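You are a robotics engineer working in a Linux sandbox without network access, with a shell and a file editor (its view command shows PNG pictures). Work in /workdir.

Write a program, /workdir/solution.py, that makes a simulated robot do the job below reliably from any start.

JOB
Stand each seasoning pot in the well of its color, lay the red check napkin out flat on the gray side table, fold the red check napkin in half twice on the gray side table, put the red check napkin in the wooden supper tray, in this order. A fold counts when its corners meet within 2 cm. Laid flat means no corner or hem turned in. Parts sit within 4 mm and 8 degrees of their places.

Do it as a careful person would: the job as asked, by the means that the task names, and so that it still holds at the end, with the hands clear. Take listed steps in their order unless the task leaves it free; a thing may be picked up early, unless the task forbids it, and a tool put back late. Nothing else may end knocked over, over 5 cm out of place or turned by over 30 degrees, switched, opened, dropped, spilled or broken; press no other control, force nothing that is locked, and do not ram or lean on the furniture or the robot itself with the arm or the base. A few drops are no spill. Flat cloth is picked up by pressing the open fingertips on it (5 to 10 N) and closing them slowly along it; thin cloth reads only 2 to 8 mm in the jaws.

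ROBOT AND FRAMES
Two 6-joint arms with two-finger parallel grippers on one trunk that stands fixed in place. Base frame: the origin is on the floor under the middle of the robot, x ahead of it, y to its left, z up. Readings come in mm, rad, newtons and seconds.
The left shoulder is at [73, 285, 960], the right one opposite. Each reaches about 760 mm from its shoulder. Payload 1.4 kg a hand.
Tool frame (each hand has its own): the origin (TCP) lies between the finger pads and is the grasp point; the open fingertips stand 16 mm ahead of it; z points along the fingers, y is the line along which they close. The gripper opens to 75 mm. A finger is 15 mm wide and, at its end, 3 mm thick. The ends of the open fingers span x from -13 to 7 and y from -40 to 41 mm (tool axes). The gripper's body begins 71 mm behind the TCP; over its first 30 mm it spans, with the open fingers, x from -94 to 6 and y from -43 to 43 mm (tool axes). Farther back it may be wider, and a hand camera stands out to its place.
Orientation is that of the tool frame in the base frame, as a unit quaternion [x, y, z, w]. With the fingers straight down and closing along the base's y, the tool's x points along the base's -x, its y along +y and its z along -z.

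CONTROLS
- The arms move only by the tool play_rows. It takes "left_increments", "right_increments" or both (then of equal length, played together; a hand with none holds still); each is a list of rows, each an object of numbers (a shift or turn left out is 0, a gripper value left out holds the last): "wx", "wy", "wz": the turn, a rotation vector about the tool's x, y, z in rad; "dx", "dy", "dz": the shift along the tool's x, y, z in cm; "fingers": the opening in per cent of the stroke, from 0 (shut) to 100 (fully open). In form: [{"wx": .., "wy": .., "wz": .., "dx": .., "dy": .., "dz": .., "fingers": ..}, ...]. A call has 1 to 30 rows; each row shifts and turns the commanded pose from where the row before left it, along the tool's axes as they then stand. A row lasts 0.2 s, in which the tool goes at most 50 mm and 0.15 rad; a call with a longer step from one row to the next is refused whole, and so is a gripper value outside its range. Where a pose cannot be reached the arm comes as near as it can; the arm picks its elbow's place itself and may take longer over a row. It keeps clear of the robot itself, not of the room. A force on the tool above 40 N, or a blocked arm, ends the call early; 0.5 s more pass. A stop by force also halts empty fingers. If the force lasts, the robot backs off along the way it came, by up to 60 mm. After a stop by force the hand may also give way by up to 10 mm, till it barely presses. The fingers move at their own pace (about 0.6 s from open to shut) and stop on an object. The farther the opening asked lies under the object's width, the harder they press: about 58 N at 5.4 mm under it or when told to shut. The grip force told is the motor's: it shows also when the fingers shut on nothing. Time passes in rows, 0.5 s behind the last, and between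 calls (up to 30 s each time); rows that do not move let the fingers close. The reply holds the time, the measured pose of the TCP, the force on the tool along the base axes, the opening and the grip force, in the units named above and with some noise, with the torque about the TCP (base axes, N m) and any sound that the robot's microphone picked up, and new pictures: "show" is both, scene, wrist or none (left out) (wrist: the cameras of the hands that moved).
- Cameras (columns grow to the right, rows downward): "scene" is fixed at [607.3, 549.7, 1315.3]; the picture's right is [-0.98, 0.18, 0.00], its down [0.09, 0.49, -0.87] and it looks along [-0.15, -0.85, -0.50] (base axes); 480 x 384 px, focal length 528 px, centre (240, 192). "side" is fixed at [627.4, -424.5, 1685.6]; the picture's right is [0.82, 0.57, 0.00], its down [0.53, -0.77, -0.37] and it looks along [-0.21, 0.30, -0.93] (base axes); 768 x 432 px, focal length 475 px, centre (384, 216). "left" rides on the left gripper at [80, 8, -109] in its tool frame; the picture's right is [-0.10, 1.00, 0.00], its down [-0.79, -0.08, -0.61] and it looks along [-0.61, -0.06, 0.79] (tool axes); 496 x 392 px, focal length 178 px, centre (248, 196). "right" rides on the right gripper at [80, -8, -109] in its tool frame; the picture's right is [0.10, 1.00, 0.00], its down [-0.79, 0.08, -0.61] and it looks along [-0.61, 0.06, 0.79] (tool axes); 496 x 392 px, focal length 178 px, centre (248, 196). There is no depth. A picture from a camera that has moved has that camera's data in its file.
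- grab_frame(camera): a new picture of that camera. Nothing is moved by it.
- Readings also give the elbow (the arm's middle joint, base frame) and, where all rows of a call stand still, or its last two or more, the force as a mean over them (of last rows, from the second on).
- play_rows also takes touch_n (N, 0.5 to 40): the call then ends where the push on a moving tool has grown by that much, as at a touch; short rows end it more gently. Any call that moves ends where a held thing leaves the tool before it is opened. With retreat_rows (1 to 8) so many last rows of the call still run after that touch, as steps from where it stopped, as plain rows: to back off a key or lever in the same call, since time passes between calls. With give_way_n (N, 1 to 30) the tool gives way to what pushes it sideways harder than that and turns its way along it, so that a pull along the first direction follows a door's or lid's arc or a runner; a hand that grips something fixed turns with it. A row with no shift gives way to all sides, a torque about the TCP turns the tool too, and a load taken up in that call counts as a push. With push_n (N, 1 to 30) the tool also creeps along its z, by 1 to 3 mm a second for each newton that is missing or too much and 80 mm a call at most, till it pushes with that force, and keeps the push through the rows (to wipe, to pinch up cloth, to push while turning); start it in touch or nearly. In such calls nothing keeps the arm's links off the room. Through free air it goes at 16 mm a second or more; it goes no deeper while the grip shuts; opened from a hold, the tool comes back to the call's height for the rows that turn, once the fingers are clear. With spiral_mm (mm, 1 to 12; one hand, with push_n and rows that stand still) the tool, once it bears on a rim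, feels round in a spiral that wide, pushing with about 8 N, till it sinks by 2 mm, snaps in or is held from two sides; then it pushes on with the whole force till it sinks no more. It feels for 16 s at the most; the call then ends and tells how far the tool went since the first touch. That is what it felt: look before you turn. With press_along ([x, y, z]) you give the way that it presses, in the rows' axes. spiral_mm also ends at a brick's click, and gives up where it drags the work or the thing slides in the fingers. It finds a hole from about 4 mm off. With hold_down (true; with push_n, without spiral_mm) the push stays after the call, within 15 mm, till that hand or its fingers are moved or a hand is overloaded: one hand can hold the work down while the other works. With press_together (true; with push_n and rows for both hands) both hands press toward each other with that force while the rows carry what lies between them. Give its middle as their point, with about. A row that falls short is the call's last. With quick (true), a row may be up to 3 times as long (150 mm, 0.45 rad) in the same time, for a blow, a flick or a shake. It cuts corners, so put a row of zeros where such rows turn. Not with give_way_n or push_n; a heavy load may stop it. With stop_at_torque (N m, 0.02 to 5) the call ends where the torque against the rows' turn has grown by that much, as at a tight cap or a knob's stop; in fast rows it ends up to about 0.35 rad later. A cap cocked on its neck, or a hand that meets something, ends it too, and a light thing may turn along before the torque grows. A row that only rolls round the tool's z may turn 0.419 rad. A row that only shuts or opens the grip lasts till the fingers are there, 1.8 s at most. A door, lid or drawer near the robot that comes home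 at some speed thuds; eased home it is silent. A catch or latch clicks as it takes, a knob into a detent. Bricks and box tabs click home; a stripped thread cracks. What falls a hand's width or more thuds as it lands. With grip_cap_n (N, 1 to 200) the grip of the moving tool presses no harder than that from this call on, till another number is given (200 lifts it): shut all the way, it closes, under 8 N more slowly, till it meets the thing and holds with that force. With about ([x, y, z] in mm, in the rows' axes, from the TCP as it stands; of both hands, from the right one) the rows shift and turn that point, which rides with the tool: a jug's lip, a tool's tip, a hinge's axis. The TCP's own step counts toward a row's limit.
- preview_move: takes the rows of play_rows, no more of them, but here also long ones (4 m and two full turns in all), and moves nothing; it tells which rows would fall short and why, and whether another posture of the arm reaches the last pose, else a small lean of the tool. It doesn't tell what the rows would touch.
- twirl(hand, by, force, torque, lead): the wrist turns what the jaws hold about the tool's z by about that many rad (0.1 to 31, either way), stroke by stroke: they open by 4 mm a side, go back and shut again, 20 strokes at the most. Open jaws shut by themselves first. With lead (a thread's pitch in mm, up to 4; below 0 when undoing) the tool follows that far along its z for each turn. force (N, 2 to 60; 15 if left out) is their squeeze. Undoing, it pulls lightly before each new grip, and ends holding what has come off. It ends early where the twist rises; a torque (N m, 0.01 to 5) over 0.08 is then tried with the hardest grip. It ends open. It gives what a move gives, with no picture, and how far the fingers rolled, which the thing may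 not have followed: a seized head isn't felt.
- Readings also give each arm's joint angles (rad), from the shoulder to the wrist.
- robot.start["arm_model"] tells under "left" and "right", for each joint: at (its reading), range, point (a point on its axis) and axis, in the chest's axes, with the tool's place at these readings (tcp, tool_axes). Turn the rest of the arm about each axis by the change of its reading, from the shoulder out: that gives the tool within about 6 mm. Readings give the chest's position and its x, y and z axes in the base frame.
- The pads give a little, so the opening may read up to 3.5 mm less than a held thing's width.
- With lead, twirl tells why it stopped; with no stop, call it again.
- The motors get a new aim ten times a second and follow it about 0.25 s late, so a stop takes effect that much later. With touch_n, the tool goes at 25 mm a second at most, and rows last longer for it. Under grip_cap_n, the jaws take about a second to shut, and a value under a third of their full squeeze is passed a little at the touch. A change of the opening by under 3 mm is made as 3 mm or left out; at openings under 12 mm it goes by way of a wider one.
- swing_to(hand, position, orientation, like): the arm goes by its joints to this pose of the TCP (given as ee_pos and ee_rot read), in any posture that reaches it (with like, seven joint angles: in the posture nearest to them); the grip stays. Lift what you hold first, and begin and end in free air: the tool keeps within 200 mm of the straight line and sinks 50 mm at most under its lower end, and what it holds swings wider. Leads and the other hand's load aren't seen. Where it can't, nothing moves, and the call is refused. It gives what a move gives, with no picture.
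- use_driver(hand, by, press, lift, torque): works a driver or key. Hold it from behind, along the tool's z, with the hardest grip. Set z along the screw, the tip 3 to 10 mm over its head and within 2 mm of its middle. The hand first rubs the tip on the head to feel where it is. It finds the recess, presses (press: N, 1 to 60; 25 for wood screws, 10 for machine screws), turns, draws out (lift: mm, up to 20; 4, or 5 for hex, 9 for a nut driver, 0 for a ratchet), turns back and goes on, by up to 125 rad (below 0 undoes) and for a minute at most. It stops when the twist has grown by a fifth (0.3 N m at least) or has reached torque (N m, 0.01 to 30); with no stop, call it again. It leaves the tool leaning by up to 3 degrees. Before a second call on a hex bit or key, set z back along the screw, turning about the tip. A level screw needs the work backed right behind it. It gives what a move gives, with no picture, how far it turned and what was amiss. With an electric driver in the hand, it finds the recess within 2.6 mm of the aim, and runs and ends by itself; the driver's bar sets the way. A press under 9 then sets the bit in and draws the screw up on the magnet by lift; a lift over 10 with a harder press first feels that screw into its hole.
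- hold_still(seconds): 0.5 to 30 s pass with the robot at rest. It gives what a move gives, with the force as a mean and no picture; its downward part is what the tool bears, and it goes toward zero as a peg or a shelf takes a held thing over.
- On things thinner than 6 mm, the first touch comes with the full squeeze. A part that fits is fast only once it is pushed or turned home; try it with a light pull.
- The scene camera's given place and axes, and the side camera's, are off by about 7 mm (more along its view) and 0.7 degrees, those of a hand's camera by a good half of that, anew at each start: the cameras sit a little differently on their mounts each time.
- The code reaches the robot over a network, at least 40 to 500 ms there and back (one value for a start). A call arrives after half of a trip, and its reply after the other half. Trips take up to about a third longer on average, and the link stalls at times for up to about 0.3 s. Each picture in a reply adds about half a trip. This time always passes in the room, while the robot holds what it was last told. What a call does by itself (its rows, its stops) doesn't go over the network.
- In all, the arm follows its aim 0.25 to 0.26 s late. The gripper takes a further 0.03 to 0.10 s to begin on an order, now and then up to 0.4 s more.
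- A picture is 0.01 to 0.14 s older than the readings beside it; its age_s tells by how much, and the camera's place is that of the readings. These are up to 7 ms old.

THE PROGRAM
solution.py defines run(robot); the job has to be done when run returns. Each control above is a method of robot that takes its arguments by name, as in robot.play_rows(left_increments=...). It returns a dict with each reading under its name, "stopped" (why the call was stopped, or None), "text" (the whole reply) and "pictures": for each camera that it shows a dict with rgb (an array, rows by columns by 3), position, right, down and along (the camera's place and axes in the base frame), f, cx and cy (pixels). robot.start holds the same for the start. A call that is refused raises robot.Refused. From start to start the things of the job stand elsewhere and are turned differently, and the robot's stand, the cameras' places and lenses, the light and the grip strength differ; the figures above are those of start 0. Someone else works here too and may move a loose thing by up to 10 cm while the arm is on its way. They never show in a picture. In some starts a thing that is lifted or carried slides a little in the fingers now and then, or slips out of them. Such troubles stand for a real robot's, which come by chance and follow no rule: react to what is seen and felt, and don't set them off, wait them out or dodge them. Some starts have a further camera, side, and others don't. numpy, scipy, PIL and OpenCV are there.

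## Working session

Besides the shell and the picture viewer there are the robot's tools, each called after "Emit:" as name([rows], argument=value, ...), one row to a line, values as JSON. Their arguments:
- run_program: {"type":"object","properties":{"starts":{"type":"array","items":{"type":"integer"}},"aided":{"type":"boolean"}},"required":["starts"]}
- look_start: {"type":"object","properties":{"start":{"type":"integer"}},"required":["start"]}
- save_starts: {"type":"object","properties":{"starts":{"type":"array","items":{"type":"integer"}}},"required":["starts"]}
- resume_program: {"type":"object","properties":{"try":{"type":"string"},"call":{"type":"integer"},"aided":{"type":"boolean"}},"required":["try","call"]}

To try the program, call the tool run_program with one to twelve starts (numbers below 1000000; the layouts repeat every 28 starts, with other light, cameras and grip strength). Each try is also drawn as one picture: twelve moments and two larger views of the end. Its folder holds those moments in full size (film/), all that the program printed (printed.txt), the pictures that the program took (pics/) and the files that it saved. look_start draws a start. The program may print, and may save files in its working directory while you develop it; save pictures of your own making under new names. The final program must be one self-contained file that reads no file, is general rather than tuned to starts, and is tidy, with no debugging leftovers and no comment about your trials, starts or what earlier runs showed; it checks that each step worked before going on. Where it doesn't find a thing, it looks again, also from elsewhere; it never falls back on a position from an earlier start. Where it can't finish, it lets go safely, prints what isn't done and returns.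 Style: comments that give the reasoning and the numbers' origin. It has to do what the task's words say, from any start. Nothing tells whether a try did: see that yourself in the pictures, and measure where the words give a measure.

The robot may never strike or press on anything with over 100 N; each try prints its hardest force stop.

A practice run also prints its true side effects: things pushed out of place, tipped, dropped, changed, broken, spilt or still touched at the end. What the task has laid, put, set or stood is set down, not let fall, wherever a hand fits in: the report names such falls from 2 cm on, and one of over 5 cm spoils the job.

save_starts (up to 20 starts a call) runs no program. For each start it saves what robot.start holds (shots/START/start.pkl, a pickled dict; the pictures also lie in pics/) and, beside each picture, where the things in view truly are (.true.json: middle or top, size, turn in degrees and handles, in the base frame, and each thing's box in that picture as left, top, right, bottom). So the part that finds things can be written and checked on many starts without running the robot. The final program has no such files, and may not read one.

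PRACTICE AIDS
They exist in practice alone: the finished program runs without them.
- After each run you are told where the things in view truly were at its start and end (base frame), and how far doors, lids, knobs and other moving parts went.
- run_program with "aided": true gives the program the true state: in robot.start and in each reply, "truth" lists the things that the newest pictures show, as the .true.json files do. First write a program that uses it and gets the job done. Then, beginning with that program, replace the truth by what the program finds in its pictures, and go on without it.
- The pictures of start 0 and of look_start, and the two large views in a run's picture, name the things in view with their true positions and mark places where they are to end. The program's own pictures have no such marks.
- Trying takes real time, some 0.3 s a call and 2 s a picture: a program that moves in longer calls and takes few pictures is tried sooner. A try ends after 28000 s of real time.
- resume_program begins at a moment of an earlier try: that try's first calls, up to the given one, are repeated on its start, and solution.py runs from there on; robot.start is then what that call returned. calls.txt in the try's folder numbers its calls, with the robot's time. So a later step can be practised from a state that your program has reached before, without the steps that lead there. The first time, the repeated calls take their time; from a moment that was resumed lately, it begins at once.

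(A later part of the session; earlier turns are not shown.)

```bash
cd /workdir; cat src/70_clothmoves.py src/72_scoop.py
```

```text
# ------------------------------------------------------------- handling cloth
TABLE_FRONT = -258.0      # in the room's frame, as are all places below
TIP = np.array([6.0, 0, 16])   # the end of the fingers' edge that touches first when the hand leans
CLOTH_Z = TABLE_Z + 3
# The orientations a hand may take, as heading, lean and tilt in the frame of the cloth it holds.
# The ridge that a pinch raises runs along that frame's x at the headings 0 and 180.
ANGLE_GRID = np.mgrid[-180:180:15, 4:69:8, -45:46:15].reshape(3, -1).T
TURNS = np.array([aim(heading, lean) @ rot_x(np.radians(tilt)) for heading, lean, tilt in ANGLE_GRID])
HOVER = 80.0   # over the cloth, where a hand is clear of any heap
PINCH_OPENING = 44.0
BARRED = 1e4   # the cost of what cannot be done


def degrees_between(A, B):
    """The angles between all orientations of one stack and all of another."""
    return np.degrees(np.arccos(np.clip((A.reshape(-1, 9) @ B.reshape(-1, 9).T - 1) / 2, -1, 1)))


def tip(rig, hand):
    p, R = rig.tool(hand)
    return p + R @ TIP


def tip_pose(point, R):
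    return point - R @ TIP, R


class Station:
    """A point on the way of one or both hands: where their fingertips are, how the cloth between
    the fingers is turned, and how much it matters that they don't twist it. The hands in `strokes` bear
    on the table, and need room along a straight stroke from there: upwards for a pinch, which takes
    both fingertips, or sideways for smoothing, which takes the one that goes ahead."""

    def __init__(self, tips, frame, care=1.0, strokes=()):
        self.tips, self.frame, self.care, self.strokes = tips, frame, care, dict(strokes)

    def choices(self, rig, hand, opening, margin):
        """The orientations that the arm reaches and that have room, their costs, and the arm's balls."""
        stroke, across = self.strokes.get(hand, np.zeros(3)), TURNS[:, :, 1] @ self.frame.T
        if stroke[2]:
            k = np.flatnonzero((ANGLE_GRID[:, 2] == 0) & (ANGLE_GRID[:, 1] > 10))
        else:
            k, opening = np.flatnonzero((across @ stroke) * across[:, 2] < 1), 25
        points = [self.tips[hand] + s * self.strokes[hand] for s in (1, 0.5) if hand in self.strokes] + [self.tips[hand]]
        for point in points:
            p, R = tip_pose(point, self.frame @ TURNS[k])
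            q = posture(hand, p - rig.cal.shift(hand, R), R)[0] - rig.cal.joint_error(hand, HOME_JOINTS)
            slack = np.minimum(q - JOINT_MIN, JOINT_MAX - q).min(1)
            reached = slack > 0.06 + margin / 150
            k, slack = k[reached], slack[reached]
        poses = [tip_pose(point, self.frame @ TURNS[k]) for point in points]
        gap = np.min([np.minimum(rig.clearance(hand, pose, opening), over_work(rig, hand_points(hand, pose, opening)))
                      for pose in poses], 0)
        twist, _, tilt = np.degrees(np.arcsin(TURNS[k, :, 1].T.clip(-1, 1)))
        lean = (ANGLE_GRID[k, 1] - 12) / 30
        cost = self.care * ((twist / 20) ** 2 + (tilt / 35) ** 2) + lean ** 2 + 5 * ramp(slack, 0.35, 0.08) + 4 * ramp(gap, 16, 4)
        balls = np.concatenate([arm_balls(hand, pose) for pose in poses[::-1]], -2)
        return poses[0][1][gap > 4], cost[gap > 4], balls[gap > 4]


def over_work(rig, points):
    """The least gap between a hand's points and the tray's walls or, but for the fingers, the table."""
    u, v, z = np.moveaxis(within(rig.cal.tray, points), -1, 0)
    outside = np.maximum(abs(u) - TRAY_HALF[0], abs(v) - TRAY_HALF[1])
    inside = np.minimum(BAY_HALF[0] - abs(u - BAY[0]), BAY_HALF[1] - abs(v))
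    over_table = np.maximum(z - CLOTH_Z, TABLE_FRONT - u)[..., FINGER_POINTS:]
    return np.minimum(np.max([outside, inside, z - TRAY_RIM_Z], 0).min(-1), over_table.min(-1))


def plan_way(rig, stations, opening, held=False, margin=0):
    """The cost and each hand's poses at all stations; None if there is no such way.
    With `held`, the way goes on from the hands' present orientations.

    Each hand's cheapest chain of orientations is found by dynamic programming. The hands take
    turns at it, each keeping clear of the other's last chain."""
    choices = {}
    for i in np.argsort([not station.strokes for station in stations], kind="stable"):
        for hand in stations[i].tips:
            choices[hand, i] = stations[i].choices(rig, hand, opening, margin)
            if not len(choices[hand, i][0]):
                return None
    hands, chosen, costs = list(stations[-1].tips), {}, {}
    for hand in hands * len(hands):
        total, before, faced, back = np.zeros(1), rig.goal(hand)[1][None] if held else None, None, {}
        for i in [i for i, station in enumerate(stations) if hand in station.tips]:
            R, cost, balls = choices[hand, i]
            other = OTHER[hand], i
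            if other in choices:
                # At first the other hand is only known to need room round its fingertips.
                theirs = choices[other][2]
                gap = gap_between(balls, theirs[chosen[other]] if other in chosen else theirs[0, :1] + [0, 0, 30, 15]) - margin
                cost = cost + 2 * ramp(gap, 15, 0) + np.maximum(-gap, 0) + BARRED * (gap < -6)
            turn = np.zeros((1, len(R))) if before is None else degrees_between(before, R)
            # A hand that is turned by half a turn looks as good as before, but it has wrung the cloth.
            facing = R[:, :, 1] @ stations[i].frame[:, 1] > 0
            wrung = before is not None and facing != (faced if back else before[:, :, 1] @ stations[i].frame[:, 1] > 0)[:, None]
            ways = total[:, None] + (turn / 25) ** 2 + BARRED * (turn > 55) + 500 * stations[i].care * wrung
            back[i], total, before, faced = ways.argmin(0), ways.min(0) + cost, R, facing
        k, costs[hand] = total.argmin(), total.min()
        for i in reversed(back):
            chosen[hand, i], k = k, back[i][k]
    if max(costs.values()) > BARRED:
        return None
    return sum(costs.values()), [{hand: tip_pose(point, choices[hand, i][0][chosen[hand, i]])
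                                  for hand, point in station.tips.items()} for i, station in enumerate(stations)]


def taking(tips, frame, care):
    """The stations for pinching these points, one hand after the other. The hand that holds already may lean aside."""
    stations, holding = [], {}
    for hand, point in tips.items():
        stations.append(Station({**holding, hand: point}, frame, 2 * care, {hand: HOVER * UP}))
        holding[hand] = point + 10 * UP
    return stations


def paths(way):
    return {hand: [poses[hand] for poses in way] for hand in way[0]}


def held_way(rig, stations, opening):
    """A way on from here for what the hands hold, which the robot itself agrees with; or None."""
    for margin in (0, 12, 24):
        plan = plan_way(rig, stations, opening, True, margin)
        if plan and rig.allows(paths(plan[1])):
            return plan[1]
    return None


def follow(rig, way, step=20):
    """Go through these poses. If the cloth slips from one hand, the other still has to set it down."""
    while way:
        stopped = rig.move(paths(way), step=step)
        if not stopped:
            return
        if "left the tool" not in stopped:
            raise Trouble(stopped)
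        far = [sum(np.linalg.norm(rig.tool(hand)[0] - poses[hand][0]) for hand in poses) for poses in way]
        way = way[min(np.argmin(far) + 1, len(way) - 1):]


def press_way(hand, point, R):
    """Leaning fingers skid outwards under a push straight down; a push that leans back as much doesn't."""
    out = outward(hand, point)
    return unit(-UP - sum(d * np.tan(share * np.arcsin(R[:, 2] @ d)) for d, share in ((out, 0.8), (np.cross(UP, out), 0.4))))


def press_cloth(rig, hands, rows, newtons, **options):
    """Play the same rows with these hands while they press on the table. Returns why they stopped early, or None."""
    turns = [rig.tool(hand)[1] for hand in hands]
    ways = [press_way(hand, tip(rig, hand), R) for hand, R in zip(hands, turns)]
    return rig.play({hand: rows for hand in hands}, push_n=-newtons * np.mean(ways, 0)[2],
                    press_along=unit(sum(way @ R for way, R in zip(ways, turns))).tolist(), **options)


def holds_cloth(rig, hand):
    return 0.4 < rig.opening(hand) < 15   # empty fingers read 0, one thickness about 1


def touch(rig, hand, point, R, opening, newtons):
    """From above, press the open fingertips on this point of the cloth."""
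    way = press_way(hand, point, R)
    near = tip_pose(point + 5 * way / way[2], R)
    rig.go({hand: [(near[0] + 25 * UP, R)]}, opening=opening)
    rig.go({hand: [near]}, step=12)
    rig.settle(hand, near, 1.5)
    press_cloth(rig, [hand], [{}] * 5, newtons)
    # The soft wrist comes to rest askew, and a finger that bears harder would drag the cloth from under the other.
    tilts = []
    for _ in range(4):
        R = rig.tool(hand)[1]
        tilt = np.arcsin(R[2, 1])
        tilts.append(np.degrees(tilt))
        if abs(tilt) < np.radians(0.25):
            break
        turn = -tilt * np.cross(R[:, 1], UP) @ R
        press_cloth(rig, [hand], [dict(zip(("wx", "wy", "wz"), turn.clip(-0.08, 0.08))), {}], newtons, about=TIP.tolist())
    LOG('   pressed', hand, within(rig.room, point)[:2], ANGLES(R), tip(rig, hand) - point, 'tilts', np.array(tilts), rig.reading[hand + '_moment'])


def work_fingers(rig, hands, opening, stride, newtons=None):
    """Bring the fingers to this opening by `stride` mm a row, pressing on the table if `newtons` is given.
    Cloth that buckles between them may pass for a thing that has left them, which ends the call."""
    for _ in range(4):
        start = min(max(rig.opening(hand) for hand in hands), 75)
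        rows = [{"fingers": mm / 0.75} for mm in np.linspace(start, opening, 2 + int(abs(start - opening) / stride))[1:]]
        if not (press_cloth(rig, hands, rows, newtons) if newtons else rig.play({hand: rows for hand in hands})):
            return


def pinch(rig, hand, point, R, inward):
    """Press the fingertips on the cloth, shut them and lift a little. True if they hold it.
    The second attempt is firmer, and is made `inward` of the first."""
    for again in (0, 1):
        touch(rig, hand, point + again * inward, R, PINCH_OPENING + 6 * again, 6 + 3 * again)
        work_fingers(rig, [hand], 0, 12, 6 + 3 * again)
        rig.move({hand: [tip_pose(tip(rig, hand) + 8 * UP, R)]}, step=10)
        LOG('   pinched', tip(rig, hand) - point, 'w', rig.opening(hand), 't', rig.reading['t'])
        if holds_cloth(rig, hand):
            return True
    return False


def take(rig, way, sight=None, inward=np.zeros(3)):
    """Pinch the cloth as planned by `taking`. With the `sight` that the plan rests on, each hand first looks
    from close by where its point really is. Returns the points taken; if one hand fails, both
    let go, and it returns None."""
    hands = list(way[-1])
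    turns = {hand: poses[hand][1] for hand, poses in zip(hands, way)}
    points = {hand: poses[hand][0] + poses[hand][1] @ TIP for hand, poses in zip(hands, way)}
    for hand in hands[::-1] if sight else ():
        rig.travel(hand, tip_pose(points[hand] + HOVER * UP, turns[hand]), opening=PINCH_OPENING)
        shift, misfit = sight.shift_in(rig.look(hand), points[hand])
        LOG('   close', hand, shift[:2], round(misfit, 2))
        if misfit < 0.2:   # flat cloth matches to 0.05; what stands up does not match at all
            points[hand] = points[hand] + shift
        if hand != hands[0]:
            rig.park(hand)
    for i, hand in enumerate(hands):
        if i:
            follow(rig, [{hands[0]: tip_pose(points[hands[0]] + 10 * UP, way[1][hands[0]][1])}])
        rig.travel(hand, tip_pose(points[hand] + HOVER * UP, turns[hand]), opening=PINCH_OPENING)
        if not (rig.allows({hand: [tip_pose(points[hand], turns[hand])]}) and pinch(rig, hand, points[hand], turns[hand], inward)):
            let_go(rig, hands[i::-1])
            return None
    return points


def let_go(rig, hands, opening=36):
    rig.grip({hand: opening for hand in hands})
    withdraw(rig, hands)


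def unpinch(rig, hand, stroke):
    """Press, ease the grip and slide along `stroke`, which draws the pinch's ridge flat."""
    press_cloth(rig, [hand], [{}] * 4, 5)
    slide = dict(zip(("dx", "dy", "dz"), stroke @ rig.tool(hand)[1] / 120))
    press_cloth(rig, [hand], [{"fingers": 14 / 0.75}] + 12 * [slide], 4)


def withdraw(rig, hands):
    """Draw open fingers back along themselves, and up."""
    for hand in hands:
        p, R = rig.tool(hand)
        ways = [[(first, R), (at(first - back * outward(hand, p), max(first[2], 835)), R)]
                for first in (p - 25 * R[:, 2] + 10 * UP, p + 30 * UP) for back in (0, 25, 60, -25)]
        rig.go({hand: max(ways, key=lambda way: min(min(rig.slack(hand, pose), rig.clearance(hand, pose, rig.opening(hand)) / 30, 0.1)
                                                    for pose in way))}, step=20)


def footprint(rig, sight):
    """Points of the table that have cloth on them. What stands up also hides the table behind it,
    but another piece of table in each view."""
    solid = np.all([(part.reddish > 0) | (part.seen < 1) for part in [sight] + sight.parts], 0)
    return on_table(rig, sight.xy[solid & (sight.cloth > 0)])


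def ahead(rig):
    return rot_z(rig.room[2])[:, 0]


def on_table(rig, points):
    return points[within(rig.room, np.c_[points, 0 * points[:, 0]])[:, 0] > TABLE_FRONT + 22]


def slide_way(rig, pins, centre, turn, goal):
    """The plan for sliding the napkin by these points, so that `centre` comes to `goal` and it turns by so many degrees."""
    line = bearing(pins["left"] - pins["right"])
    stations = [Station({hand: p + 70 * UP for hand, p in pins.items()}, rot_z(np.radians(line)), 0.5)]
    for s in np.linspace(0, 1, 3 + int(abs(turn) / 20)):
        tips = {hand: centre + s * (goal - centre) + rot_z(np.radians(s * turn)) @ (p - centre) for hand, p in pins.items()}
        stray = max([0] + [TABLE_FRONT + 24 - within(rig.room, p)[0] for p in tips.values() if s])
        stations.append(Station({hand: p + stray * ahead(rig) for hand, p in tips.items()}, rot_z(np.radians(line + s * turn)), 0.5))
    return plan_way(rig, stations, 10)


def slide(rig, way):
    """The cloth clings to two shut fingertips, and its layers to each other, better than to the table."""
    depth, (above, *way) = {}, way
    for hand, (p, R) in way[0].items():
        rig.travel(hand, above[hand], opening=0)
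        rig.go({hand: [(p + 8 * UP, R)]}, step=12)
        rig.settle(hand, (p + 8 * UP, R), 1.5)
        press_cloth(rig, [hand], [{}] * 6, 4)
        depth[hand] = CLOTH_Z - tip(rig, hand)[2] + 5   # the arm's give makes a steady push of this
        rig.move({hand: [(p + 15 * UP, R)]}, step=10)
    LOG('   slide', [(within(rig.room, p + R @ TIP)[:2].round().tolist(), ANGLES(R)) for p, R in way[0].values()], depth)
    follow(rig, [{hand: (p - depth[hand] * UP, R) for hand, (p, R) in poses.items()} for poses in way], step=8)
    # The soft arms lag behind under the table's friction.
    for _ in range(2):
        follow(rig, [{hand: (rig.goal(hand)[0] + at(p - rig.tool(hand)[0], 0), R) for hand, (p, R) in way[-1].items()}], step=5)
    LOG('   lag', [(way[-1][hand][0] - rig.tool(hand)[0]) for hand in SIDE])
    withdraw(rig, SIDE)
    return True


def cheapest(plans):
    plans = [plan for plan in plans if plan]
    LOG('   plans', [round(plan[0]) for plan in plans])
    return min(plans, key=lambda plan: plan[0])[1] if plans else None


# ------------------------------------------------- taking a hem by its faces
# A pinch leaves a ridge and a curled corner. But a hem that has been slid over the table's edge
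# can be taken by its faces, and stays as smooth as it was.
OVERHANG = 24.0
INSET = 22.0              # of the fingers from the corners
SCOOP_OPENING = 73.0
NEAREST_EDGE = 212.0      # base x. The robot keeps the open fingers that far from its trunk, and 2 mm more per degree of tilt.


def abreast(rig, points, tilt, care):
    """A station for a hem that runs along the table's edge, with the fingers tilted towards the robot."""
    return Station(points, rot_z(rig.room[2]) @ rot_y(np.radians(tilt)) @ rot_z(np.pi / 2), care)


def carrying(rig, origins, way):
    """Stations along a way of (x, height, tilt), which counts from each hand's origin on the table."""
    return [abreast(rig, {hand: at(p, CLOTH_Z + z) + x * ahead(rig) for hand, p in origins.items()}, tilt, 2 + 4 * ramp(z, 60, 20))
            for x, z, tilt in way]


def on_line(rig, points, x):
    return {hand: place(rig.room, [x, within(rig.room, p)[1], CLOTH_Z]) for hand, p in points.items()}


def scoop_point(rig, edge, tilt, x, z, opening):
    """The point between the fingertips when the outer one is at this x and z from the cloth's edge."""
    t = np.radians(-tilt)
    return edge + rot_z(rig.room[2]) @ [x + opening / 2 * np.cos(t), 0, z + opening / 2 * np.sin(t)]


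def scoop_depth(tilt):
    """How low the outer fingertip gets: under the drooping end, if the inner one can stay over the table."""
    return -min(28, 0.88 * SCOOP_OPENING * np.sin(np.radians(-tilt)))


class Scooping:
    """Taking the end of a `piece` of napkin with both hands, or first sliding it to where that can be done.
    The piece tells its points by `abreast`, the stations that follow by `onward`, and goes on by `carry`."""

    def __init__(self, rig, piece):
        self.rig, self.piece, self.edges = rig, piece, piece.abreast(0)
        self.sliding = self.scooping = None
        # Where the end has to lie. A table that is close to the trunk leaves room for little overhang.
        self.x = max(TABLE_FRONT - OVERHANG, NEAREST_EDGE - rig.room[0])

    def plan_scoop(self, edges):
        """The cost, the fingers' tilt, how far they push the end back before they shut, and their orientations.
        Where the table is close to the trunk, the wrists have room for little tilt only."""
        rig = self.rig
        for tilt, push in ((-28, 0), (-21, 0), (-21, 10), (-15, 12), (-12, 20), (-5, 20)):
            if min(p[0] for p in edges.values()) < NEAREST_EDGE - 2 * tilt - 14:
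                continue
            ends = [abreast(rig, {hand: scoop_point(rig, p, tilt, x, z, opening) for hand, p in edges.items()}, tilt, 3000)
                    for x, z, opening in ((-4, scoop_depth(tilt), SCOOP_OPENING), (17 + push, 3, 0))]
            plan = plan_way(rig, ends + self.piece.onward(rig, edges, push), 40)
            if plan and plan[0] < 400:
                return plan[0] + 3 * (tilt + 28 + push), tilt, push, {hand: R for hand, (_, R) in plan[1][0].items()}
        return None

    def pins(self):
        """Points behind the edges by which the napkin can be slid."""
        sight, chord = self.piece.sight, unit(self.edges["left"] - self.edges["right"])
        inner, pins = cv2.erode(sight.cloth, disc(13)), {}
        for hand, sign in SIDE.items():
            points = [self.piece.abreast(depth)[hand] - sign * more * chord for depth in (60, 80, 45) for more in (0, 15, 30)]
            pins[hand] = next((p for p in points if sight.read(inner, p[None])[0] > 0.5 and len(on_table(self.rig, p[None, :2]))), None)
        return pins

    def plan(self):
        """Plan the next step, and return its cost."""
        rig, edges = self.rig, self.edges
        if all(abs(self.x - within(rig.room, p)[0]) < 7 for p in edges.values()):
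            self.scooping = self.plan_scoop(edges)
            if self.scooping:
                return self.scooping[0] / 3
        chord, pins, best = edges["left"] - edges["right"], self.pins(), BARRED
        width, turn = np.linalg.norm(chord), wrap(bearing(ahead(rig)) + 90 - bearing(chord))
        if abs(turn) > 55 or any(pin is None for pin in pins.values()):
            return BARRED
        for y in (313, 335, 352) if width > 180 else (300, 340, 380):
            goals = {hand: place(rig.room, [self.x, y + sign * width / 2, CLOTH_Z]) for hand, sign in SIDE.items()}
            sliding = slide_way(rig, pins, sum(edges.values()) / 2, turn, sum(goals.values()) / 2)
            scooping = sliding and self.plan_scoop(goals)
            if scooping and sliding[0] + scooping[0] < best:
                best, self.sliding = sliding[0] + scooping[0], sliding[1]
        return best / 3 + 80 + 0.6 * abs(turn) if self.sliding else BARRED

    def scoop(self):
        """Pass the outer fingers under the overhanging end, lift it on them and shut. True if both hands hold it."""
        rig, (_, tilt, push, turns) = self.rig, self.scooping
        edges, error = dict(self.edges), dict.fromkeys(SIDE, 0)
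        low, last = scoop_depth(tilt), 21 + push - (tilt + 28) / 4

        def pose(hand, x, z, opening=SCOOP_OPENING):
            return tip_pose(scoop_point(rig, edges[hand], tilt, x, z, opening) + error[hand], turns[hand])

        def up_the_face(hand):
            face = TABLE_FRONT - within(rig.room, edges[hand])[0]
            return [pose(hand, face - gap, max(z, low)) for gap, z in ((7, low), (4, -14), (3, 2))]

        for hand in SIDE:
            rig.travel(hand, pose(hand, -2, 50), opening=SCOOP_OPENING)
            shift, misfit = self.piece.sight.shift_in(rig.look(hand), edges[hand] + 45 * ahead(rig))
            LOG('   close', hand, shift[:2], round(misfit, 2))
            # The slanting view misjudges the shift along the edge.
            edges[hand] = edges[hand] + (misfit < 0.25) * (shift @ ahead(rig)) * ahead(rig)
            rig.go({hand: [pose(hand, -7, 8), pose(hand, -7, max(low, -8)), pose(hand, 3, low)]}, step=10)
            rig.settle(hand, pose(hand, 3, low), 1.2)
            error[hand] = rig.goal(hand)[0] - pose(hand, 3, low)[0]
        DEBUG_SYM(rig, 'low')
        rig.move({hand: up_the_face(hand) + [pose(hand, last, 5)] for hand in SIDE}, step=5)
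        DEBUG_SYM(rig, 'up')
        if any(np.linalg.norm(rig.goal(hand)[0] - error[hand] - rig.tool(hand)[0]) > 8 for hand in SIDE):
            LOG('OP caught')
            return False   # a finger has caught on the table's edge
        for opening in (45, 25, 10, 0):
            rig.move({hand: [pose(hand, last, 5, opening)] for hand in SIDE}, step=5, opening=opening)
        work_fingers(rig, SIDE, 0, 5)
        DEBUG_SYM(rig, 'shut')
        return all(holds_cloth(rig, hand) for hand in SIDE)

    def run(self):
        """False if the end could not be taken."""
        rig = self.rig
        LOG('OP', 'scoop' + type(self.piece).__name__ if self.scooping else 'slide', [within(rig.room, p)[:2].round().tolist() for p in self.edges.values()], self.scooping and (round(self.scooping[0]), self.scooping[1:3], [ANGLES(R) for R in self.scooping[3].values()]))
        if not self.scooping:
            return slide(rig, self.sliding)
        way = self.scoop() and held_way(rig, self.piece.onward(rig, {hand: tip(rig, hand) for hand in SIDE}, self.scooping[2]), 20)
        if not way:
            LOG('OP undo')
            let_go(rig, SIDE, max(30, rig.opening("left")))
            return False
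        self.piece.carry(rig, way)
        let_go(rig, SIDE, 14)
        return True
```

```bash
cd /workdir; cat src/75_spread.py
```

```text
# ------------------------------------------------------- spreading the napkin
FREE_MIDDLES = (313, 335, 352)   # y of the napkin's middle: between the tray and the neighbours, or more to the left
HANG_Z = 1040.0           # the napkin's length over the table
LEAST_SPAN = 85.0         # between two pinches, which only hands that lean apart can manage
CORNER_INSET = 55.0       # a pinch nearer to a corner leaves it curled
STROKE = 62.0             # the cloth in a pinch's ridge, and on from there towards the corner
# The ways of the fingertips (x, height) that lay a hanging napkin down. Held by a hem, it is drawn over
# the table's edge, which irons it. A heap is laid towards the robot, so that what hung free lies beyond.
HEM_LAYING = ((-272, 297), (-268, 225), (-232, 145), (-170, 80), (-100, 42), (-35, 20), (10, 12), (34, 6))
HEAP_LAYING = ((50, 297), (60, 215), (15, 175), (-60, 125), (-125, 60), (-170, 12))
# The same for a hem that is held by its faces, with the fingers' tilt.
FLIPPING = ((-256, 60, -15), (-266, 180, -5), (-274, 297, 0), (-270, 225, 0), (-232, 145, 5), (-170, 80, 15), (-100, 42, 25),
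            (-35, 20, 30), (5, 12, 30), (24, 6, 30))


def survey_cloth(rig):
    """These views cover the free table from both sides, without the hand in the way."""
    views = []
    rig.park_both()
    rig.grip({hand: 75 for hand in SIDE})
    for hand, tour in (("left", [(-20, 410, -15)]), ("right", [(-150, 300, 5), (-40, 280, 10), (70, 320, 15)])):
        poses = [rig.vantage(hand, place(rig.room, [x, y, TABLE_Z]), 960, heading, 0) for x, y, heading in tour]
        views += [rig.look_from(hand, pose) for pose in poses if pose]
        rig.park(hand)
    return Sight(views, place(rig.room, [-310, 100, 0]), place(rig.room, [WALLS[0], 522, 0]), CLOTH_Z - 1)


class Hold:
    """Two points to pinch, on the napkin's side `out`."""

    def __init__(self, merit, points, out, on_hem):
        self.merit, self.out, self.on_hem = merit, unit(at(out, 0)), on_hem
        self.points = [at(point, CLOTH_Z) for point in points]
        self.middle = np.mean(self.points, 0)
        self.wide = on_hem and np.linalg.norm(points[1] - points[0]) > 160


class Hem:
    """A piece of hem that lies in the open on the napkin's side `out`, as far as it can be followed. For both of
    its ends, `corners` tells whether a corner belongs there, `whole` whether that shows, and `ends` how far along it lies."""

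    def __init__(self, sight, patch, k):
        junctions = patch.hems[k]
        self.sight, self.out = sight, unit(np.mean([STEPS[k] @ patch.nodes[index][1] for index in junctions], 0))
        self.along = np.array([-self.out[1], self.out[0]])
        line = [patch.nodes[index][0] for index in junctions]
        (self.ends, self.hidden), (self.corners, self.whole) = np.zeros((2, 2)), np.zeros((2, 2), bool)
        for i, sign in enumerate((-1, 1)):
            step, side = STEPS[(k + sign) % 4], patch.hems[(k + sign) % 4]
            last = max(junctions, key=lambda index: step @ index)
            missing = step @ np.subtract(side[0], last) if len(side) > 1 else -1
            self.corners[i] = 0 <= missing < 5
            if self.corners[i]:
                self.ends[i] = sign * patch.nodes[last][0] @ self.along + CHECK * (1 + missing)
                self.whole[i] = all(patch.shows(sight, last + (missing + 0.5) * step + STEPS[k] / 2, way) for way in (step, STEPS[k]))
                self.hidden[i] = CHECK * missing * (not self.whole[i])
            else:
                line += list(sight.outline(patch.nodes[last][0] + CHECK * self.out, sign * self.along, self.out) - CHECK * self.out)
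                self.ends[i] = max(sign * self.along @ point for point in line)
        self.line = np.array(sorted(line, key=lambda point: point @ self.along))
        self.complete = self.corners.all() and patch.steps_across(STEPS[k - 1]) == CHECKS - 2
        self.merit = (60 + 7 * len(junctions) + self.spans(CORNER_INSET).sum() + 29 * (self.corners + 0.7 * self.whole).sum()
                      + self.complete * (40 + 40 * self.whole.sum()))
        if len(patch.hems[k - 2]) > 7 and patch.steps_across(STEPS[k]) < CHECKS - 2:
            self.merit -= 70   # this hem or the opposite one is a fold
        # A short straight edge without a corner may as well be a fold.
        self.sure = self.corners.any() or len(junctions) >= 10

    def spans(self, inset):
        """How far along the hem the hands go, if they keep `inset` from its corners."""
        spans = self.ends - np.where(self.corners, inset, 12)
        if not self.corners.all():
            spans -= ~self.corners * max(spans.sum() - (CHECK * CHECKS - 2 * np.mean(inset)), 0) / (~self.corners).sum()
        return spans

    def points(self, spans, depth):
        return np.array([s * self.along + (np.interp(s, self.line @ self.along, self.line @ self.out) + CHECK - depth) * self.out
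                         for s in spans * [-1, 1]])

    def hold(self):
        spans = self.spans(CORNER_INSET)
        spans += self.corners * np.clip(135 - spans.sum(), 0, 12)
        return Hold(self.merit, self.points(spans, CHECK), self.out, True)

    def abreast(self, depth):
        """A point for each hand, this deep in from the hem, when that faces the robot."""
        return dict(zip(SIDE, (at(point, CLOTH_Z) for point in self.points(self.spans(INSET + self.hidden), depth))))

    def onward(self, rig, points, push):
        return carrying(rig, on_line(rig, points, push), FLIPPING[:4]) + carrying(rig, on_line(rig, points, 0), FLIPPING[4:])

    def carry(self, rig, way):
        """Lift the napkin until it hangs before the table, and lay it down the other way up."""
        follow(rig, way[:3], step=20)
        DEBUG_LOOK(rig, 'taut')
        follow(rig, way[3:], step=15)
        DEBUG_LOOK(rig, 'low')


def hems(sight):
    """The hems in all views together and in each of them."""
    found = [Hem(part, patch, k) for part in [sight] + sight.parts for patch in part.patches for k in range(4) if len(patch.hems[k]) > 1]
    return [hem for hem in found if hem.sure]


def heap_holds(rig, sight, inset):
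    """Holds on any two ends of whatever lies there."""
    cloth = footprint(rig, sight)
    if not len(cloth):
        return
    ends = [cloth[np.argsort(abs(s.max() - s - np.clip((np.ptp(s) - 105) / 2, 25, inset)))[:len(cloth) // 6 + 1]].mean(0)
            for s in circle(16) @ cloth.T]
    for i, j in zip(*np.triu_indices(16, 4)):
        across = np.cross(UP, at(ends[j] - ends[i], 0))
        if j - i <= 12 and np.linalg.norm(across) > LEAST_SPAN and abs(unit(across)[0]) > 0.5:
            out = (ends[i] + ends[j]) / 2 - cloth.mean(0)
            yield Hold(0.5 * np.linalg.norm(across), (ends[i], ends[j]), out, False)


def pair(middle, line, width, **options):
    """A station with both hands on a level line of this bearing, from the right hand to the left one."""
    return Station({hand: middle + SIDE[hand] * width / 2 * towards(line) for hand in SIDE},
                   rot_z(np.radians(line - 90)), **options)


class Spreading:
    """Lifting the napkin by a hold, stretching it, and laying it down with its middle at `y`."""

    def __init__(self, rig, hold, sight):
        self.rig, self.hold, self.sight, self.y, self.way = rig, hold, sight, None, None
        self.care = 1 if hold.on_hem else 0.03
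        self.across = 90 + np.degrees(rig.room[2])
        left = np.cross(UP, hold.out) if hold.on_hem else towards(self.across)
        self.tips = dict(zip(SIDE, sorted(hold.points, key=lambda point: -point @ left)))

    def hanging(self, width):
        return pair(place(self.rig.room, [-110, self.y, HANG_Z]), self.across, width, care=0.4 * self.care)

    def lifting(self, tips):
        """The napkin is peeled off the table before it is turned, since dragging it sideways would roll it up."""
        middle, chord = (tips["left"] + tips["right"]) / 2, tips["left"] - tips["right"]
        line, width, top = bearing(chord), np.linalg.norm(chord), self.hanging(0).tips["left"]
        peel = -self.hold.out if self.hold.on_hem else (top - middle) / 100
        points = [at(middle + back * peel, z) for back, z in ((0, 810), (20, 890), (45, 965), (70, HANG_Z))]
        turned = [pair(point, line, width, care=0.4 * self.care) for point in points]
        turned += [pair(points[-1] + s * (top - points[-1]), line + s * wrap(self.across - line), width, care=0.4 * self.care)
                   for s in (1 / 3, 2 / 3)]
        return turned + [self.hanging(width)]

    def laying(self, width):
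        strokes = {hand: SIDE[hand] * STROKE * towards(self.across) for hand in SIDE}
        return [pair(place(self.rig.room, [x, self.y, CLOTH_Z + z]), self.across, width, care=self.care * (0.4 + ramp(z, 200, 50)),
                     strokes=strokes if z < 8 and self.hold.wide else ())
                for x, z in (HEM_LAYING if self.hold.on_hem else HEAP_LAYING)]

    def plan(self):
        """Plan the whole way, and return its cost."""
        chord, plans = self.tips["left"] - self.tips["right"], [(BARRED, None, None)]
        if (abs(wrap(self.across - bearing(chord))) > 105 or np.linalg.norm(chord) < LEAST_SPAN   # the arms cannot cross
                or len(on_table(self.rig, np.array(self.hold.points)[:, :2])) < 2):
            return BARRED
        for self.y in FREE_MIDDLES:
            plan = plan_way(self.rig, taking(self.tips, rot_z(np.radians(bearing(chord) - 90)), self.care) + self.lifting(self.tips)
                            + self.laying(np.linalg.norm(chord)), PINCH_OPENING)
            plans += [(*plan, self.y)] if plan else []
            if plan and plan[0] < 70:
                break
        cost, self.way, self.y = min(plans, key=lambda plan: plan[0])
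        return cost

    def pull_taut(self):
        """Move the hands apart until they lag, which they do by 1 mm for each newton. Returns their span."""
        rig, width = self.rig, span(self.rig)
        while width < 330 and width - span(rig) < 7 and all(holds_cloth(rig, hand) for hand in SIDE):
            width += 12
            plan = plan_way(rig, [self.hanging(width)], 10, held=True)
            if not plan:
                break
            follow(rig, plan[1], step=12)
        LOG('   taut', round(width), round(span(rig)), rig.opening('left'), rig.opening('right'))
        return span(rig) - 3

    def run(self):
        """False if the napkin could not be taken by this hold."""
        rig, hold = self.rig, self.hold
        LOG('OP', 'wide' if hold.wide else 'hem' if hold.on_hem else 'heap', round(bearing(hold.out)), round(hold.merit), self.y, [within(rig.room, p)[:2].round().tolist() for p in hold.points])
        tips = take(rig, self.way[:2], self.sight if hold.on_hem else None, -8 * hold.on_hem * hold.out)
        if not tips:
            return False
        up = self.lifting(tips)
        way = held_way(rig, up + self.laying(np.linalg.norm(tips["left"] - tips["right"])), PINCH_OPENING)
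        if not way:
            let_go(rig, SIDE)
            return False
        follow(rig, way[:len(up)], step=25)
        width = self.pull_taut()
        DEBUG_LOOK(rig, 'taut')
        if not all(holds_cloth(rig, hand) for hand in SIDE):
            raise Trouble("the napkin has slipped")
        downs = (held_way(rig, self.laying(narrower), PINCH_OPENING) for narrower in np.arange(width, 70, -25))
        follow(rig, next(filter(None, downs), way[len(up):]), step=15)
        DEBUG_LOOK(rig, 'low')
        if hold.wide:
            # One hand smooths its corner while the other one holds the hem.
            unpinch(rig, "right", -STROKE * towards(self.across))
            press_cloth(rig, ["right"], [{}] * 3, 10, hold_down=True)
            unpinch(rig, "left", STROKE * towards(self.across))
            withdraw(rig, SIDE)
        else:
            let_go(rig, SIDE)
        return True


class Peeling:
    """Opening a neatly folded napkin by its far side. Fingers that shut across an edge get the upper half only."""

    def __init__(self, rig, sight):
        patch = sight.patches[0]
        (middle, left), out = patch.frame(90), side_facing(sight, 0)
        aside = max(patch.steps_across(left) / 2 + 1 - CORNER_INSET / CHECK, 3.2) * left
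        points = [at(patch.around(middle + sign * aside)[0], CLOTH_Z) for sign in SIDE.values()]
        self.rig, self.way = rig, None
        self.hold = Hold(600, [p + (sight.reach(p, out) - 10) * out for p in points], out, True)
        self.tips = dict(zip(SIDE, self.hold.points))

    def plan(self):
        rig, middle = self.rig, at(self.hold.middle, CLOTH_Z)
        width, y = np.linalg.norm(self.tips["left"] - self.tips["right"]), np.clip(within(rig.room, middle)[1], 313, 352)
        ends = {hand: place(rig.room, [0, y + sign * width / 2, CLOTH_Z]) for hand, sign in SIDE.items()}
        plan = plan_way(rig, taking(self.tips, rot_z(np.radians(bearing(self.hold.out) + 90)), 20)
                        + carrying(rig, self.tips, ((0, 40, 0), (-50, 140, 0)))
                        + carrying(rig, ends, ((-230, 240, 0),) + FLIPPING[2:]), PINCH_OPENING)
        cost, self.way = plan or (BARRED, None)
        return cost

    def run(self):
        LOG('OP peel')
        if not take(self.rig, self.way[:2]):
            return False
        follow(self.rig, self.way[2:], step=15)
        let_go(self.rig, SIDE)
        return True


def span(rig):
    return np.linalg.norm(tip(rig, "left") - tip(rig, "right"))


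class Spreader:
    """Opens the napkin step by step, and keeps in mind what the earlier steps have shown."""

    def __init__(self, rig):
        self.rig = rig
        self.missed = []            # the middles of holds that could not be taken
        self.most, self.whim, self.slides = 0, 0, 0

    def options(self, sight):
        """Merit, middle and move for the best holds, the best first. When those have not helped, chance gets a say."""
        rig, count = self.rig, len(sight.patches[0].nodes) if sight.patches else 0
        if not self.slides:
            self.whim = 0 if count > self.most + 10 or not self.most else min(self.whim + 15, 70)
        self.most = max(self.most, count, 1)
        moves = [(hold.merit, hold, Spreading(rig, hold, sight)) for hold in heap_holds(rig, sight, 42 + 6 * min(len(self.missed), 2))]
        if count_folds(sight) and rig.dice.random() < 0.6:
            peeling = Peeling(rig, sight)
            moves.append((peeling.hold.merit, peeling.hold, peeling))
        for hem in hems(sight):
            hold = hem.hold()
            # Hands take the napkin's sides only at full stretch and twisted.
            moves.append((hem.merit - 100 * ramp(hem.out[0], 0.5, 0.1), hold, Spreading(rig, hold, sight)))
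            if hem.spans(INSET + hem.hidden).sum() > 110 and hem.out[0] < 0.45 and self.slides < 3:
                moves.append((hem.merit + 20 + 70 * hem.complete, hold, Scooping(rig, hem)))
        # Several views may show the same hem, which shall not get several chances.
        luck = (not self.slides) * self.whim * rig.dice.normal(0, [1, 1, 0])
        options = [(merit + luck @ hold.out + rig.dice.normal(0, self.whim / 5), hold.middle, move) for merit, hold, move in moves
                   if all(np.linalg.norm(hold.middle - other) > 18 for other in self.missed)]
        return sorted(options, key=lambda option: -option[0])[:30]

    def step(self, sight):
        options, best = self.options(sight), (-np.inf, None, None)
        for merit, middle, move in options:
            cost = move.plan() if merit - 10 > best[0] else BARRED
            if cost < BARRED and merit - 0.6 * cost > best[0]:
                best = merit - 0.6 * cost, middle, move
        _, middle, move = best
        LOG('   options', [(round(m), type(h).__name__[:2], round(bearing(h.piece.out if type(h) is Scooping else h.hold.out))) for m, _, h in options[:7]], 'best', round(max(best[0], -999)), 'whim', self.whim)
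        self.slides = self.slides + 1 if isinstance(move, Scooping) and not move.scooping else 0
        if not move:
            LOG('OP fetch')
            self.missed = []
            fetch(self.rig, sight)
            return
        self.missed.append(middle)
        if move.run():
            self.missed = []
        else: LOG('OP miss')


def fetch(rig, sight):
    """Draw the napkin, by its leading part, to where both hands reach it."""
    cloth = footprint(rig, sight)
    if not len(cloth):
        return False
    shift = place(rig.room, [-110, FREE_MIDDLES[0], 0]) - at(cloth.mean(0), 0)
    leading = cloth[cloth @ shift[:2] >= np.percentile(cloth @ shift[:2], rig.dice.uniform(0, 60))]
    point = at(leading[np.linalg.norm(leading - leading.mean(0), axis=1).argmin()], sight.plane.z + 1)
    for lift in (130, 60):
        ends = [point + lift * UP, point + shift + lift * UP, point + shift + 25 * unit(shift) + 15 * UP]
        way = cheapest(plan_way(rig, taking({hand: point}, np.eye(3), 0.02) + [Station({hand: end}, np.eye(3), 0.02) for end in ends],
                                PINCH_OPENING) for hand in SIDE)
        if way:
            break
    if not way or not take(rig, way[:1]):
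        return False
    follow(rig, way[1:])
    let_go(rig, way[0])
    return True


def set_down(rig):
    """After any trouble with the napkin: bring it down on the free table with one hand, and park both."""
    holding = [hand for hand in SIDE if holds_cloth(rig, hand)]
    for hand in SIDE:
        if hand not in holding[-1:]:
            let_go(rig, [hand])
            rig.park(hand)
    for hand in holding[-1:]:
        start, end = tip(rig, hand), place(rig.room, [-130, FREE_MIDDLES[0] + 60 * SIDE[hand], CLOTH_Z + 15])
        points = [at(start, max(start[2], 900)), at(end + [120, 0, 0], max(start[2], 900)), end + [70, 0, 90], end]
        way = held_way(rig, [Station({hand: point}, np.eye(3), 0.02) for point in points], PINCH_OPENING)
        if not way:
            raise Trouble("there is no way to set the napkin down")
        follow(rig, way)
        let_go(rig, [hand])
        rig.park(hand)
```

```bash
cd /workdir; cat src/80_fold.py src/85_napkin.py dev/e60.py
```

```text
# --------------------------------------------------------- folding the napkin
# The ways of the fingertips (x, height, tilt of the fingers towards the robot). Going up, they draw the
# far end within reach. Going down, x counts from that end, and the last stretch is steep, so that
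# the lower half is not dragged along.
FOLD_RISE = ((-256, 60, -15), (-260, 158, -5), (-232, 138, 0))
FOLD_DESCENT = ((-100, 88, 15), (-60, 52, 28), (-40, 26, 35), (-35, 6, 35))
FAR_END = -88.0
# In the second fold the inner layer has the shorter way round the crease, and gains 11 mm on the outer one.
# The first fold leaves that layer half of this behind, which is to its right.
FOLD_AIMS = {1: (3.0, -4.0), 2: (-2.0, 0.0)}
STRIP_MIDDLE, SQUARE_MIDDLE = (-112, 340), (-82, 317)


class Sheet:
    """The upper layer of the flat or once folded napkin, when it lies lengthwise to the robot."""

    def __init__(self, sight):
        self.sight, self.patch = sight, sight.patches[0]
        (self.middle, self.left), (_, self.ahead) = self.patch.frame(90), self.patch.frame(0)
        self.half_width = self.patch.steps_across(self.left) / 2 + 1
        # Lines of junctions that are not seen lie at the near end, over the table's edge, unless the cloth goes on at the far one.
        steps = self.patch.steps_across(self.ahead)
        last, way = self.patch.around(self.middle + steps / 2 * self.ahead)
        beyond = np.clip(round(sight.reach(last, self.ahead @ way) / CHECK - 1.2), 0, max(CHECKS - 2 - steps, 0))
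        self.middle = self.middle + (steps / 2 + beyond + 1 - CHECKS / 2) * self.ahead

    def abreast(self, depth):
        """A point for each hand, this deep in from the near end."""
        return {hand: at(self.patch.around(self.middle + (depth / CHECK - CHECKS / 2) * self.ahead
                                           + sign * (self.half_width - INSET / CHECK) * self.left)[0], CLOTH_Z)
                for hand, sign in SIDE.items()}

    def onward(self, rig, points, push):
        return carrying(rig, on_line(rig, points, push), FOLD_RISE) + carrying(rig, on_line(rig, points, FAR_END), FOLD_DESCENT)

    def far_end(self, rig):
        """Where each hand has to go to meet the far end. Each looks for itself, which cancels most of its errors."""
        ends, tips = self.abreast(CHECK * CHECKS), on_line(rig, {hand: tip(rig, hand) for hand in SIDE}, FAR_END)
        shifts = {}
        for hand in SIDE:
            shift, misfit = self.sight.shift_in(rig.look(hand), ends[hand], tips[hand] - ends[hand], 28)
            LOG('   far', hand, within(rig.room, ends[hand] + shift), misfit)
            if misfit < 0.2:
                shifts[hand] = shift
        ends = {hand: end + shifts.get(hand, shifts.get(OTHER[hand], tips[hand] - end)) for hand, end in ends.items()}
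        # The hands keep their distance.
        aside = np.mean([within(rig.room, ends[hand])[1] - within(rig.room, tips[hand])[1] for hand in SIDE])
        aim = at(FOLD_AIMS[1 if self.half_width > 7 else 2], 0)
        return {hand: place(rig.room, aim + [within(rig.room, ends[hand])[0], within(rig.room, tips[hand])[1] + aside, CLOTH_Z])
                for hand in SIDE}

    def carry(self, rig, way):
        """Carry the near end over to the far one."""
        follow(rig, way[:len(FOLD_RISE)], step=12)
        DEBUG_SYM(rig, 'apex')
        way = held_way(rig, carrying(rig, self.far_end(rig), FOLD_DESCENT), 20) or way[len(FOLD_RISE):]
        follow(rig, way[:-1], step=10)
        DEBUG_SYM(rig, 'over')
        errors = {hand: way[-2][hand][0] - rig.tool(hand)[0] for hand in SIDE}
        LOG('   errors', errors, [ANGLES(R) for p, R in way[-1].values()])
        follow(rig, [{hand: (p + errors[hand], R) for hand, (p, R) in way[-1].items()}], step=6)
        DEBUG_SYM(rig, 'down')


def fold(rig, sight):
    """One step towards the next fold. False if it cannot be made."""
    scooping = Scooping(rig, Sheet(sight))
    return scooping.plan() < BARRED and scooping.run()


def swivel(rig, sight, lines, margin, turn, goal):
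    """Slide the napkin by its ends in one of the directions `lines`. False if that is out of reach."""
    inner = on_table(rig, sight.xy[cv2.erode(sight.cloth, disc(int(margin * 4 / 3)), borderValue=0) > 0])
    pairs = [{hand: at(inner[(SIDE[hand] * inner @ towards(line)[:2]).argmax()], CLOTH_Z) for hand in SIDE}
             for line in lines if len(inner)]
    way = cheapest(slide_way(rig, pins, at(sight.points.mean(0), CLOTH_Z), turn, place(rig.room, at(goal, CLOTH_Z))) for pins in pairs)
    return way and slide(rig, way)


def turn_strip(rig, sight):
    """Bring the once folded napkin's length in line with the table's depth, by its leading corners."""
    patch = sight.patches[0]
    middle, left = patch.frame(90)
    lengthwise = left if patch.steps_across(left) > 13 else -patch.frame(0)[1]
    line = bearing(lengthwise @ patch.around(middle, 5)[1]) % 360
    LOG('OP turn', round(line))
    return swivel(rig, sight, [line + 45, line + 25], 34, 180 + np.degrees(rig.room[2]) - line, STRIP_MIDDLE)


def turn_square(rig, sight, turn):
    """Turn the folded napkin under the open fingertips of one hand."""
    hand, centre, goal = "right", at(sight.points.mean(0), CLOTH_Z + 6), place(rig.room, at(SQUARE_MIDDLE, CLOTH_Z + 6))
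    ways = [[tip_pose(centre + s * (goal - centre), aim(first + s * turn, lean)) for s in np.linspace(0, 1, 10)]
            for first in range(-150, 60, 10) for lean in (3, 10, 18)]
    way = max(ways, key=lambda way: min(min(rig.slack(hand, pose), rig.clearance(hand, pose) / 60, 0.4) for pose in way) + way[0][1][2, 2] * -1)
    LOG('OP spin', turn, ANGLES(way[0][1]), min(rig.slack(hand, pose) for pose in way))
    rig.travel(hand, (way[0][0] + 70 * UP, way[0][1]), opening=72)
    touch(rig, hand, centre, way[0][1], 72, 5)
    sunk = way[0][0][2] - rig.tool(hand)[0][2] + 5
    rig.move({hand: [(way[0][0] + 12 * UP, way[0][1])]}, step=10)
    follow(rig, [{hand: (p - sunk * UP, R)} for p, R in way], step=9)
    withdraw(rig, [hand])
    return True


def to_tray(rig, sight, out, bite=35.0):
    """Take the folded napkin by the middle of its last crease, which faces `out`, and draw it over the rim into the tray.
    It stays low, so that its layers keep their hold on each other."""
    hand, opening, centre = "right", bite + 10, at(sight.points.mean(0), CLOTH_Z + 1)
    start = centre + (sight.reach(centre, out) - bite + opening / 2) * out
    (x, y, _), first = within(rig.cal.tray, start), bearing(out) - np.degrees(rig.cal.tray[2])
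    # Each step has x, y, height, the way that the crease faces and the fingers' tilt.
    steps = [(x + 10, y - 10, 12, first, 12), (BAY[0] - 15, 230, 12, -45, 25), (BAY[0] + 8, 195, 15, -70, 25)]
    steps += [(BAY[0] + more, y, z, -90, tilt) for more, y, z, tilt in
              ((8, 160, 22, 25), (5, 128, 34, 25), (0, 70, 34, 25), (0, 0, 26, 25), (0, -50, 18, 18), (0, -66, 12, 18))]
    stations = [Station({hand: place(rig.cal.tray, [x, y, CLOTH_Z + z])},
                        rot_z(np.radians(heading) + rig.cal.tray[2]) @ rot_y(np.radians(tilt)) @ rot_z(np.pi / 2), 5)
                for x, y, z, heading, tilt in steps]
    plan = plan_way(rig, [Station({hand: start}, rot_z(np.radians(bearing(out) + 90)), 100, {hand: 50 * UP})] + stations, opening)
    LOG('OP tray', x, y, first, plan and (round(plan[0]), [ANGLES(p[hand][1]) for p in plan[1]]))
    if not plan:
        return False
    R = plan[1][0][hand][1]
    rig.travel(hand, tip_pose(start + 70 * UP, R), opening=opening)
    touch(rig, hand, start, R, opening, 6)
    work_fingers(rig, [hand], 0, 8, 6)
    LOG('   w', rig.opening(hand))
    DEBUG_SYM(rig, 'pinched')
    taken = holds_cloth(rig, hand)
    if taken:
        follow(rig, plan[1][1:], step=12)
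    DEBUG_SYM(rig, 'in')
    let_go(rig, [hand], 24)
    return taken


def survey_bay(rig):
    """The tray's large compartment, and the table up to a hand's width before it."""
    poses = [rig.vantage("right", place(rig.cal.tray, BAY + offset), 950, heading, 5) for offset, heading in (([0, 50, 0], 10), ([20, -20, 0], 0))]
    rig.grip({"right": 75})
    views = [rig.look_from("right", pose) for pose in poses if pose]
    rig.park("right")
    return Sight(views, *(place(rig.cal.tray, BAY + corner) for corner in ([-112, -125, 0], [125, 190, 0])), TRAY_FLOOR_Z + 5)


def lies_in_bay(rig, sight):
    inside = abs(within(rig.cal.tray, np.c_[sight.points, 0 * sight.points[:, 0]]) - BAY)[:, :2] < BAY_HALF + 5
    return count_folds(sight) == 2 and inside.all(1).mean() > 0.97


# ------------------------------------------------------------------- the job
PATIENCE = 8        # steps without a new fold after which the napkin is spread afresh; a failed one counts twice
TIME_LIMIT = 5000   # s


class Napkin:
    """The napkin's way from the heap into the tray. Each step begins with a new look, which also checks the step before."""

    def __init__(self, rig):
        self.rig, self.spreader = rig, Spreader(rig)
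        self.folds = None    # since it was last seen lying flat; None if it has to be spread
        self.steps = 0       # since `folds` last changed
        self.crease = None   # the bearing of the second crease, and the sight in which it has that

    def judge(self, sight):
        folds = count_folds(sight)
        if lies_flat(sight):
            folds = 0
        elif self.folds is None or folds not in (self.folds, self.folds + 1):
            folds = None
        self.steps = self.steps + 1 if folds == self.folds else 0
        self.folds = folds if self.steps < PATIENCE else None
        if self.folds == 2:
            heading = self.crease[0] + turned_by(self.crease[1], sight) if self.steps else 180
            self.crease = bearing(side_facing(sight, heading)), sight
        if self.folds is not None:
            self.spreader = Spreader(self.rig)

    def step(self):
        """True once it lies folded in the tray."""
        rig = self.rig
        sight = survey_cloth(rig)
        DEBUG_STATE(rig, self, sight)
        if sight.area < 0.08 * (CHECK * CHECKS) ** 2:
            sight = survey_bay(rig)
            DEBUG_STATE(rig, self, sight, 'bay')
            if self.folds == 2 and lies_in_bay(rig, sight):
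                return True
            self.folds = None
            fetch(rig, sight)
            return False
        self.judge(sight)
        DEBUG_JUDGED(rig, self, sight)
        if self.folds is None:
            self.spreader.step(sight)
        elif not self.advance(sight):
            self.steps += 1
        return False

    def advance(self, sight):
        """False if the next step could not be made."""
        rig, patch = self.rig, sight.patches[0]
        if self.folds < 2:
            lengthwise = patch.steps_across(patch.frame(0)[1]) > 13
            return fold(rig, sight) if lengthwise else turn_strip(rig, sight)
        # The hand draws the napkin by its crease, so that has to face the tray.
        facing = wrap(self.crease[0] - np.degrees(rig.cal.tray[2]))
        if -110 < facing < -32 and self.steps != 5:
            return to_tray(rig, sight, towards(self.crease[0]))
        return turn_square(rig, sight, wrap(-45 - facing))


def stow_napkin(rig):
    napkin = Napkin(rig)
    while rig.reading["t"] < TIME_LIMIT and not DEBUG_LATE(napkin):
        try:
            if napkin.step():
                return
        except Trouble as trouble:
            DEBUG_TROUBLE(trouble)
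            napkin.steps += 1
            set_down(rig)
    raise Trouble("the napkin is not " + {None: "laid flat", 0: "folded", 1: "folded twice", 2: "in the tray"}[napkin.folds])


LIMIT = 2100
HIST = []
def DEBUG_SYM(rig, tag):
    if tag == 'up': return
    c = within(rig.room, TRUE(rig) + [3, 0, 0]) - [0, 0, 740]
    LOG('  ', tag, 'w', rig.opening('left'), rig.opening('right'), 'tips', *[within(rig.room, tip(rig, h)) - [0, 0, 740] for h in SIDE], c.round().astype(int).tolist())
    if tag in ('down', 'low'): rig.look('left'); rig.look('right')
def DEBUG_STATE(rig, napkin, sight, tag=None):
    rig.corners = None; d = CORN(rig, tag or 'op%d' % len(HIST))
    if tag: HIST.append(f'BAY{d} {count_folds(sight)} {lies_in_bay(rig, sight) if sight.area else None}')
def DEBUG_JUDGED(rig, napkin, sight):
    c = rig.corners; f = napkin.folds
    if c is None: HIST.append('?'); return
    d = np.sort(np.linalg.norm(c[:, None] - c[None], axis=2)[np.triu_indices(4, 1)])
    kind, value = {None: ('open', rig.open), 0: ('flat', d[0]), 1: ('strip', d[1]), 2: ('square', d[5])}[f]
    HIST.append(f'{kind[:2]}{value:.0f}' if f is not None else str(value)); LOG('STATE', kind, value, [len(p.nodes) for p in sight.patches][:3], 'folds', count_folds(sight), 'area', round(sight.area / 296 ** 2, 2), 'steps', napkin.steps, napkin.crease and round(napkin.crease[0]))
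def DEBUG_LATE(napkin): return time.time() - T0 > LIMIT + 600 * (napkin.folds is not None)
def DEBUG_TROUBLE(e): LOG('TROUBLE', e); HIST.append('(' + str(e)[:40] + ')')
def run(robot):
    rig = dev_start(robot)
    try: stow_napkin(rig); HIST.append('DONE')
    except Trouble as e: HIST.append('END ' + str(e))
    print(*HIST)
```

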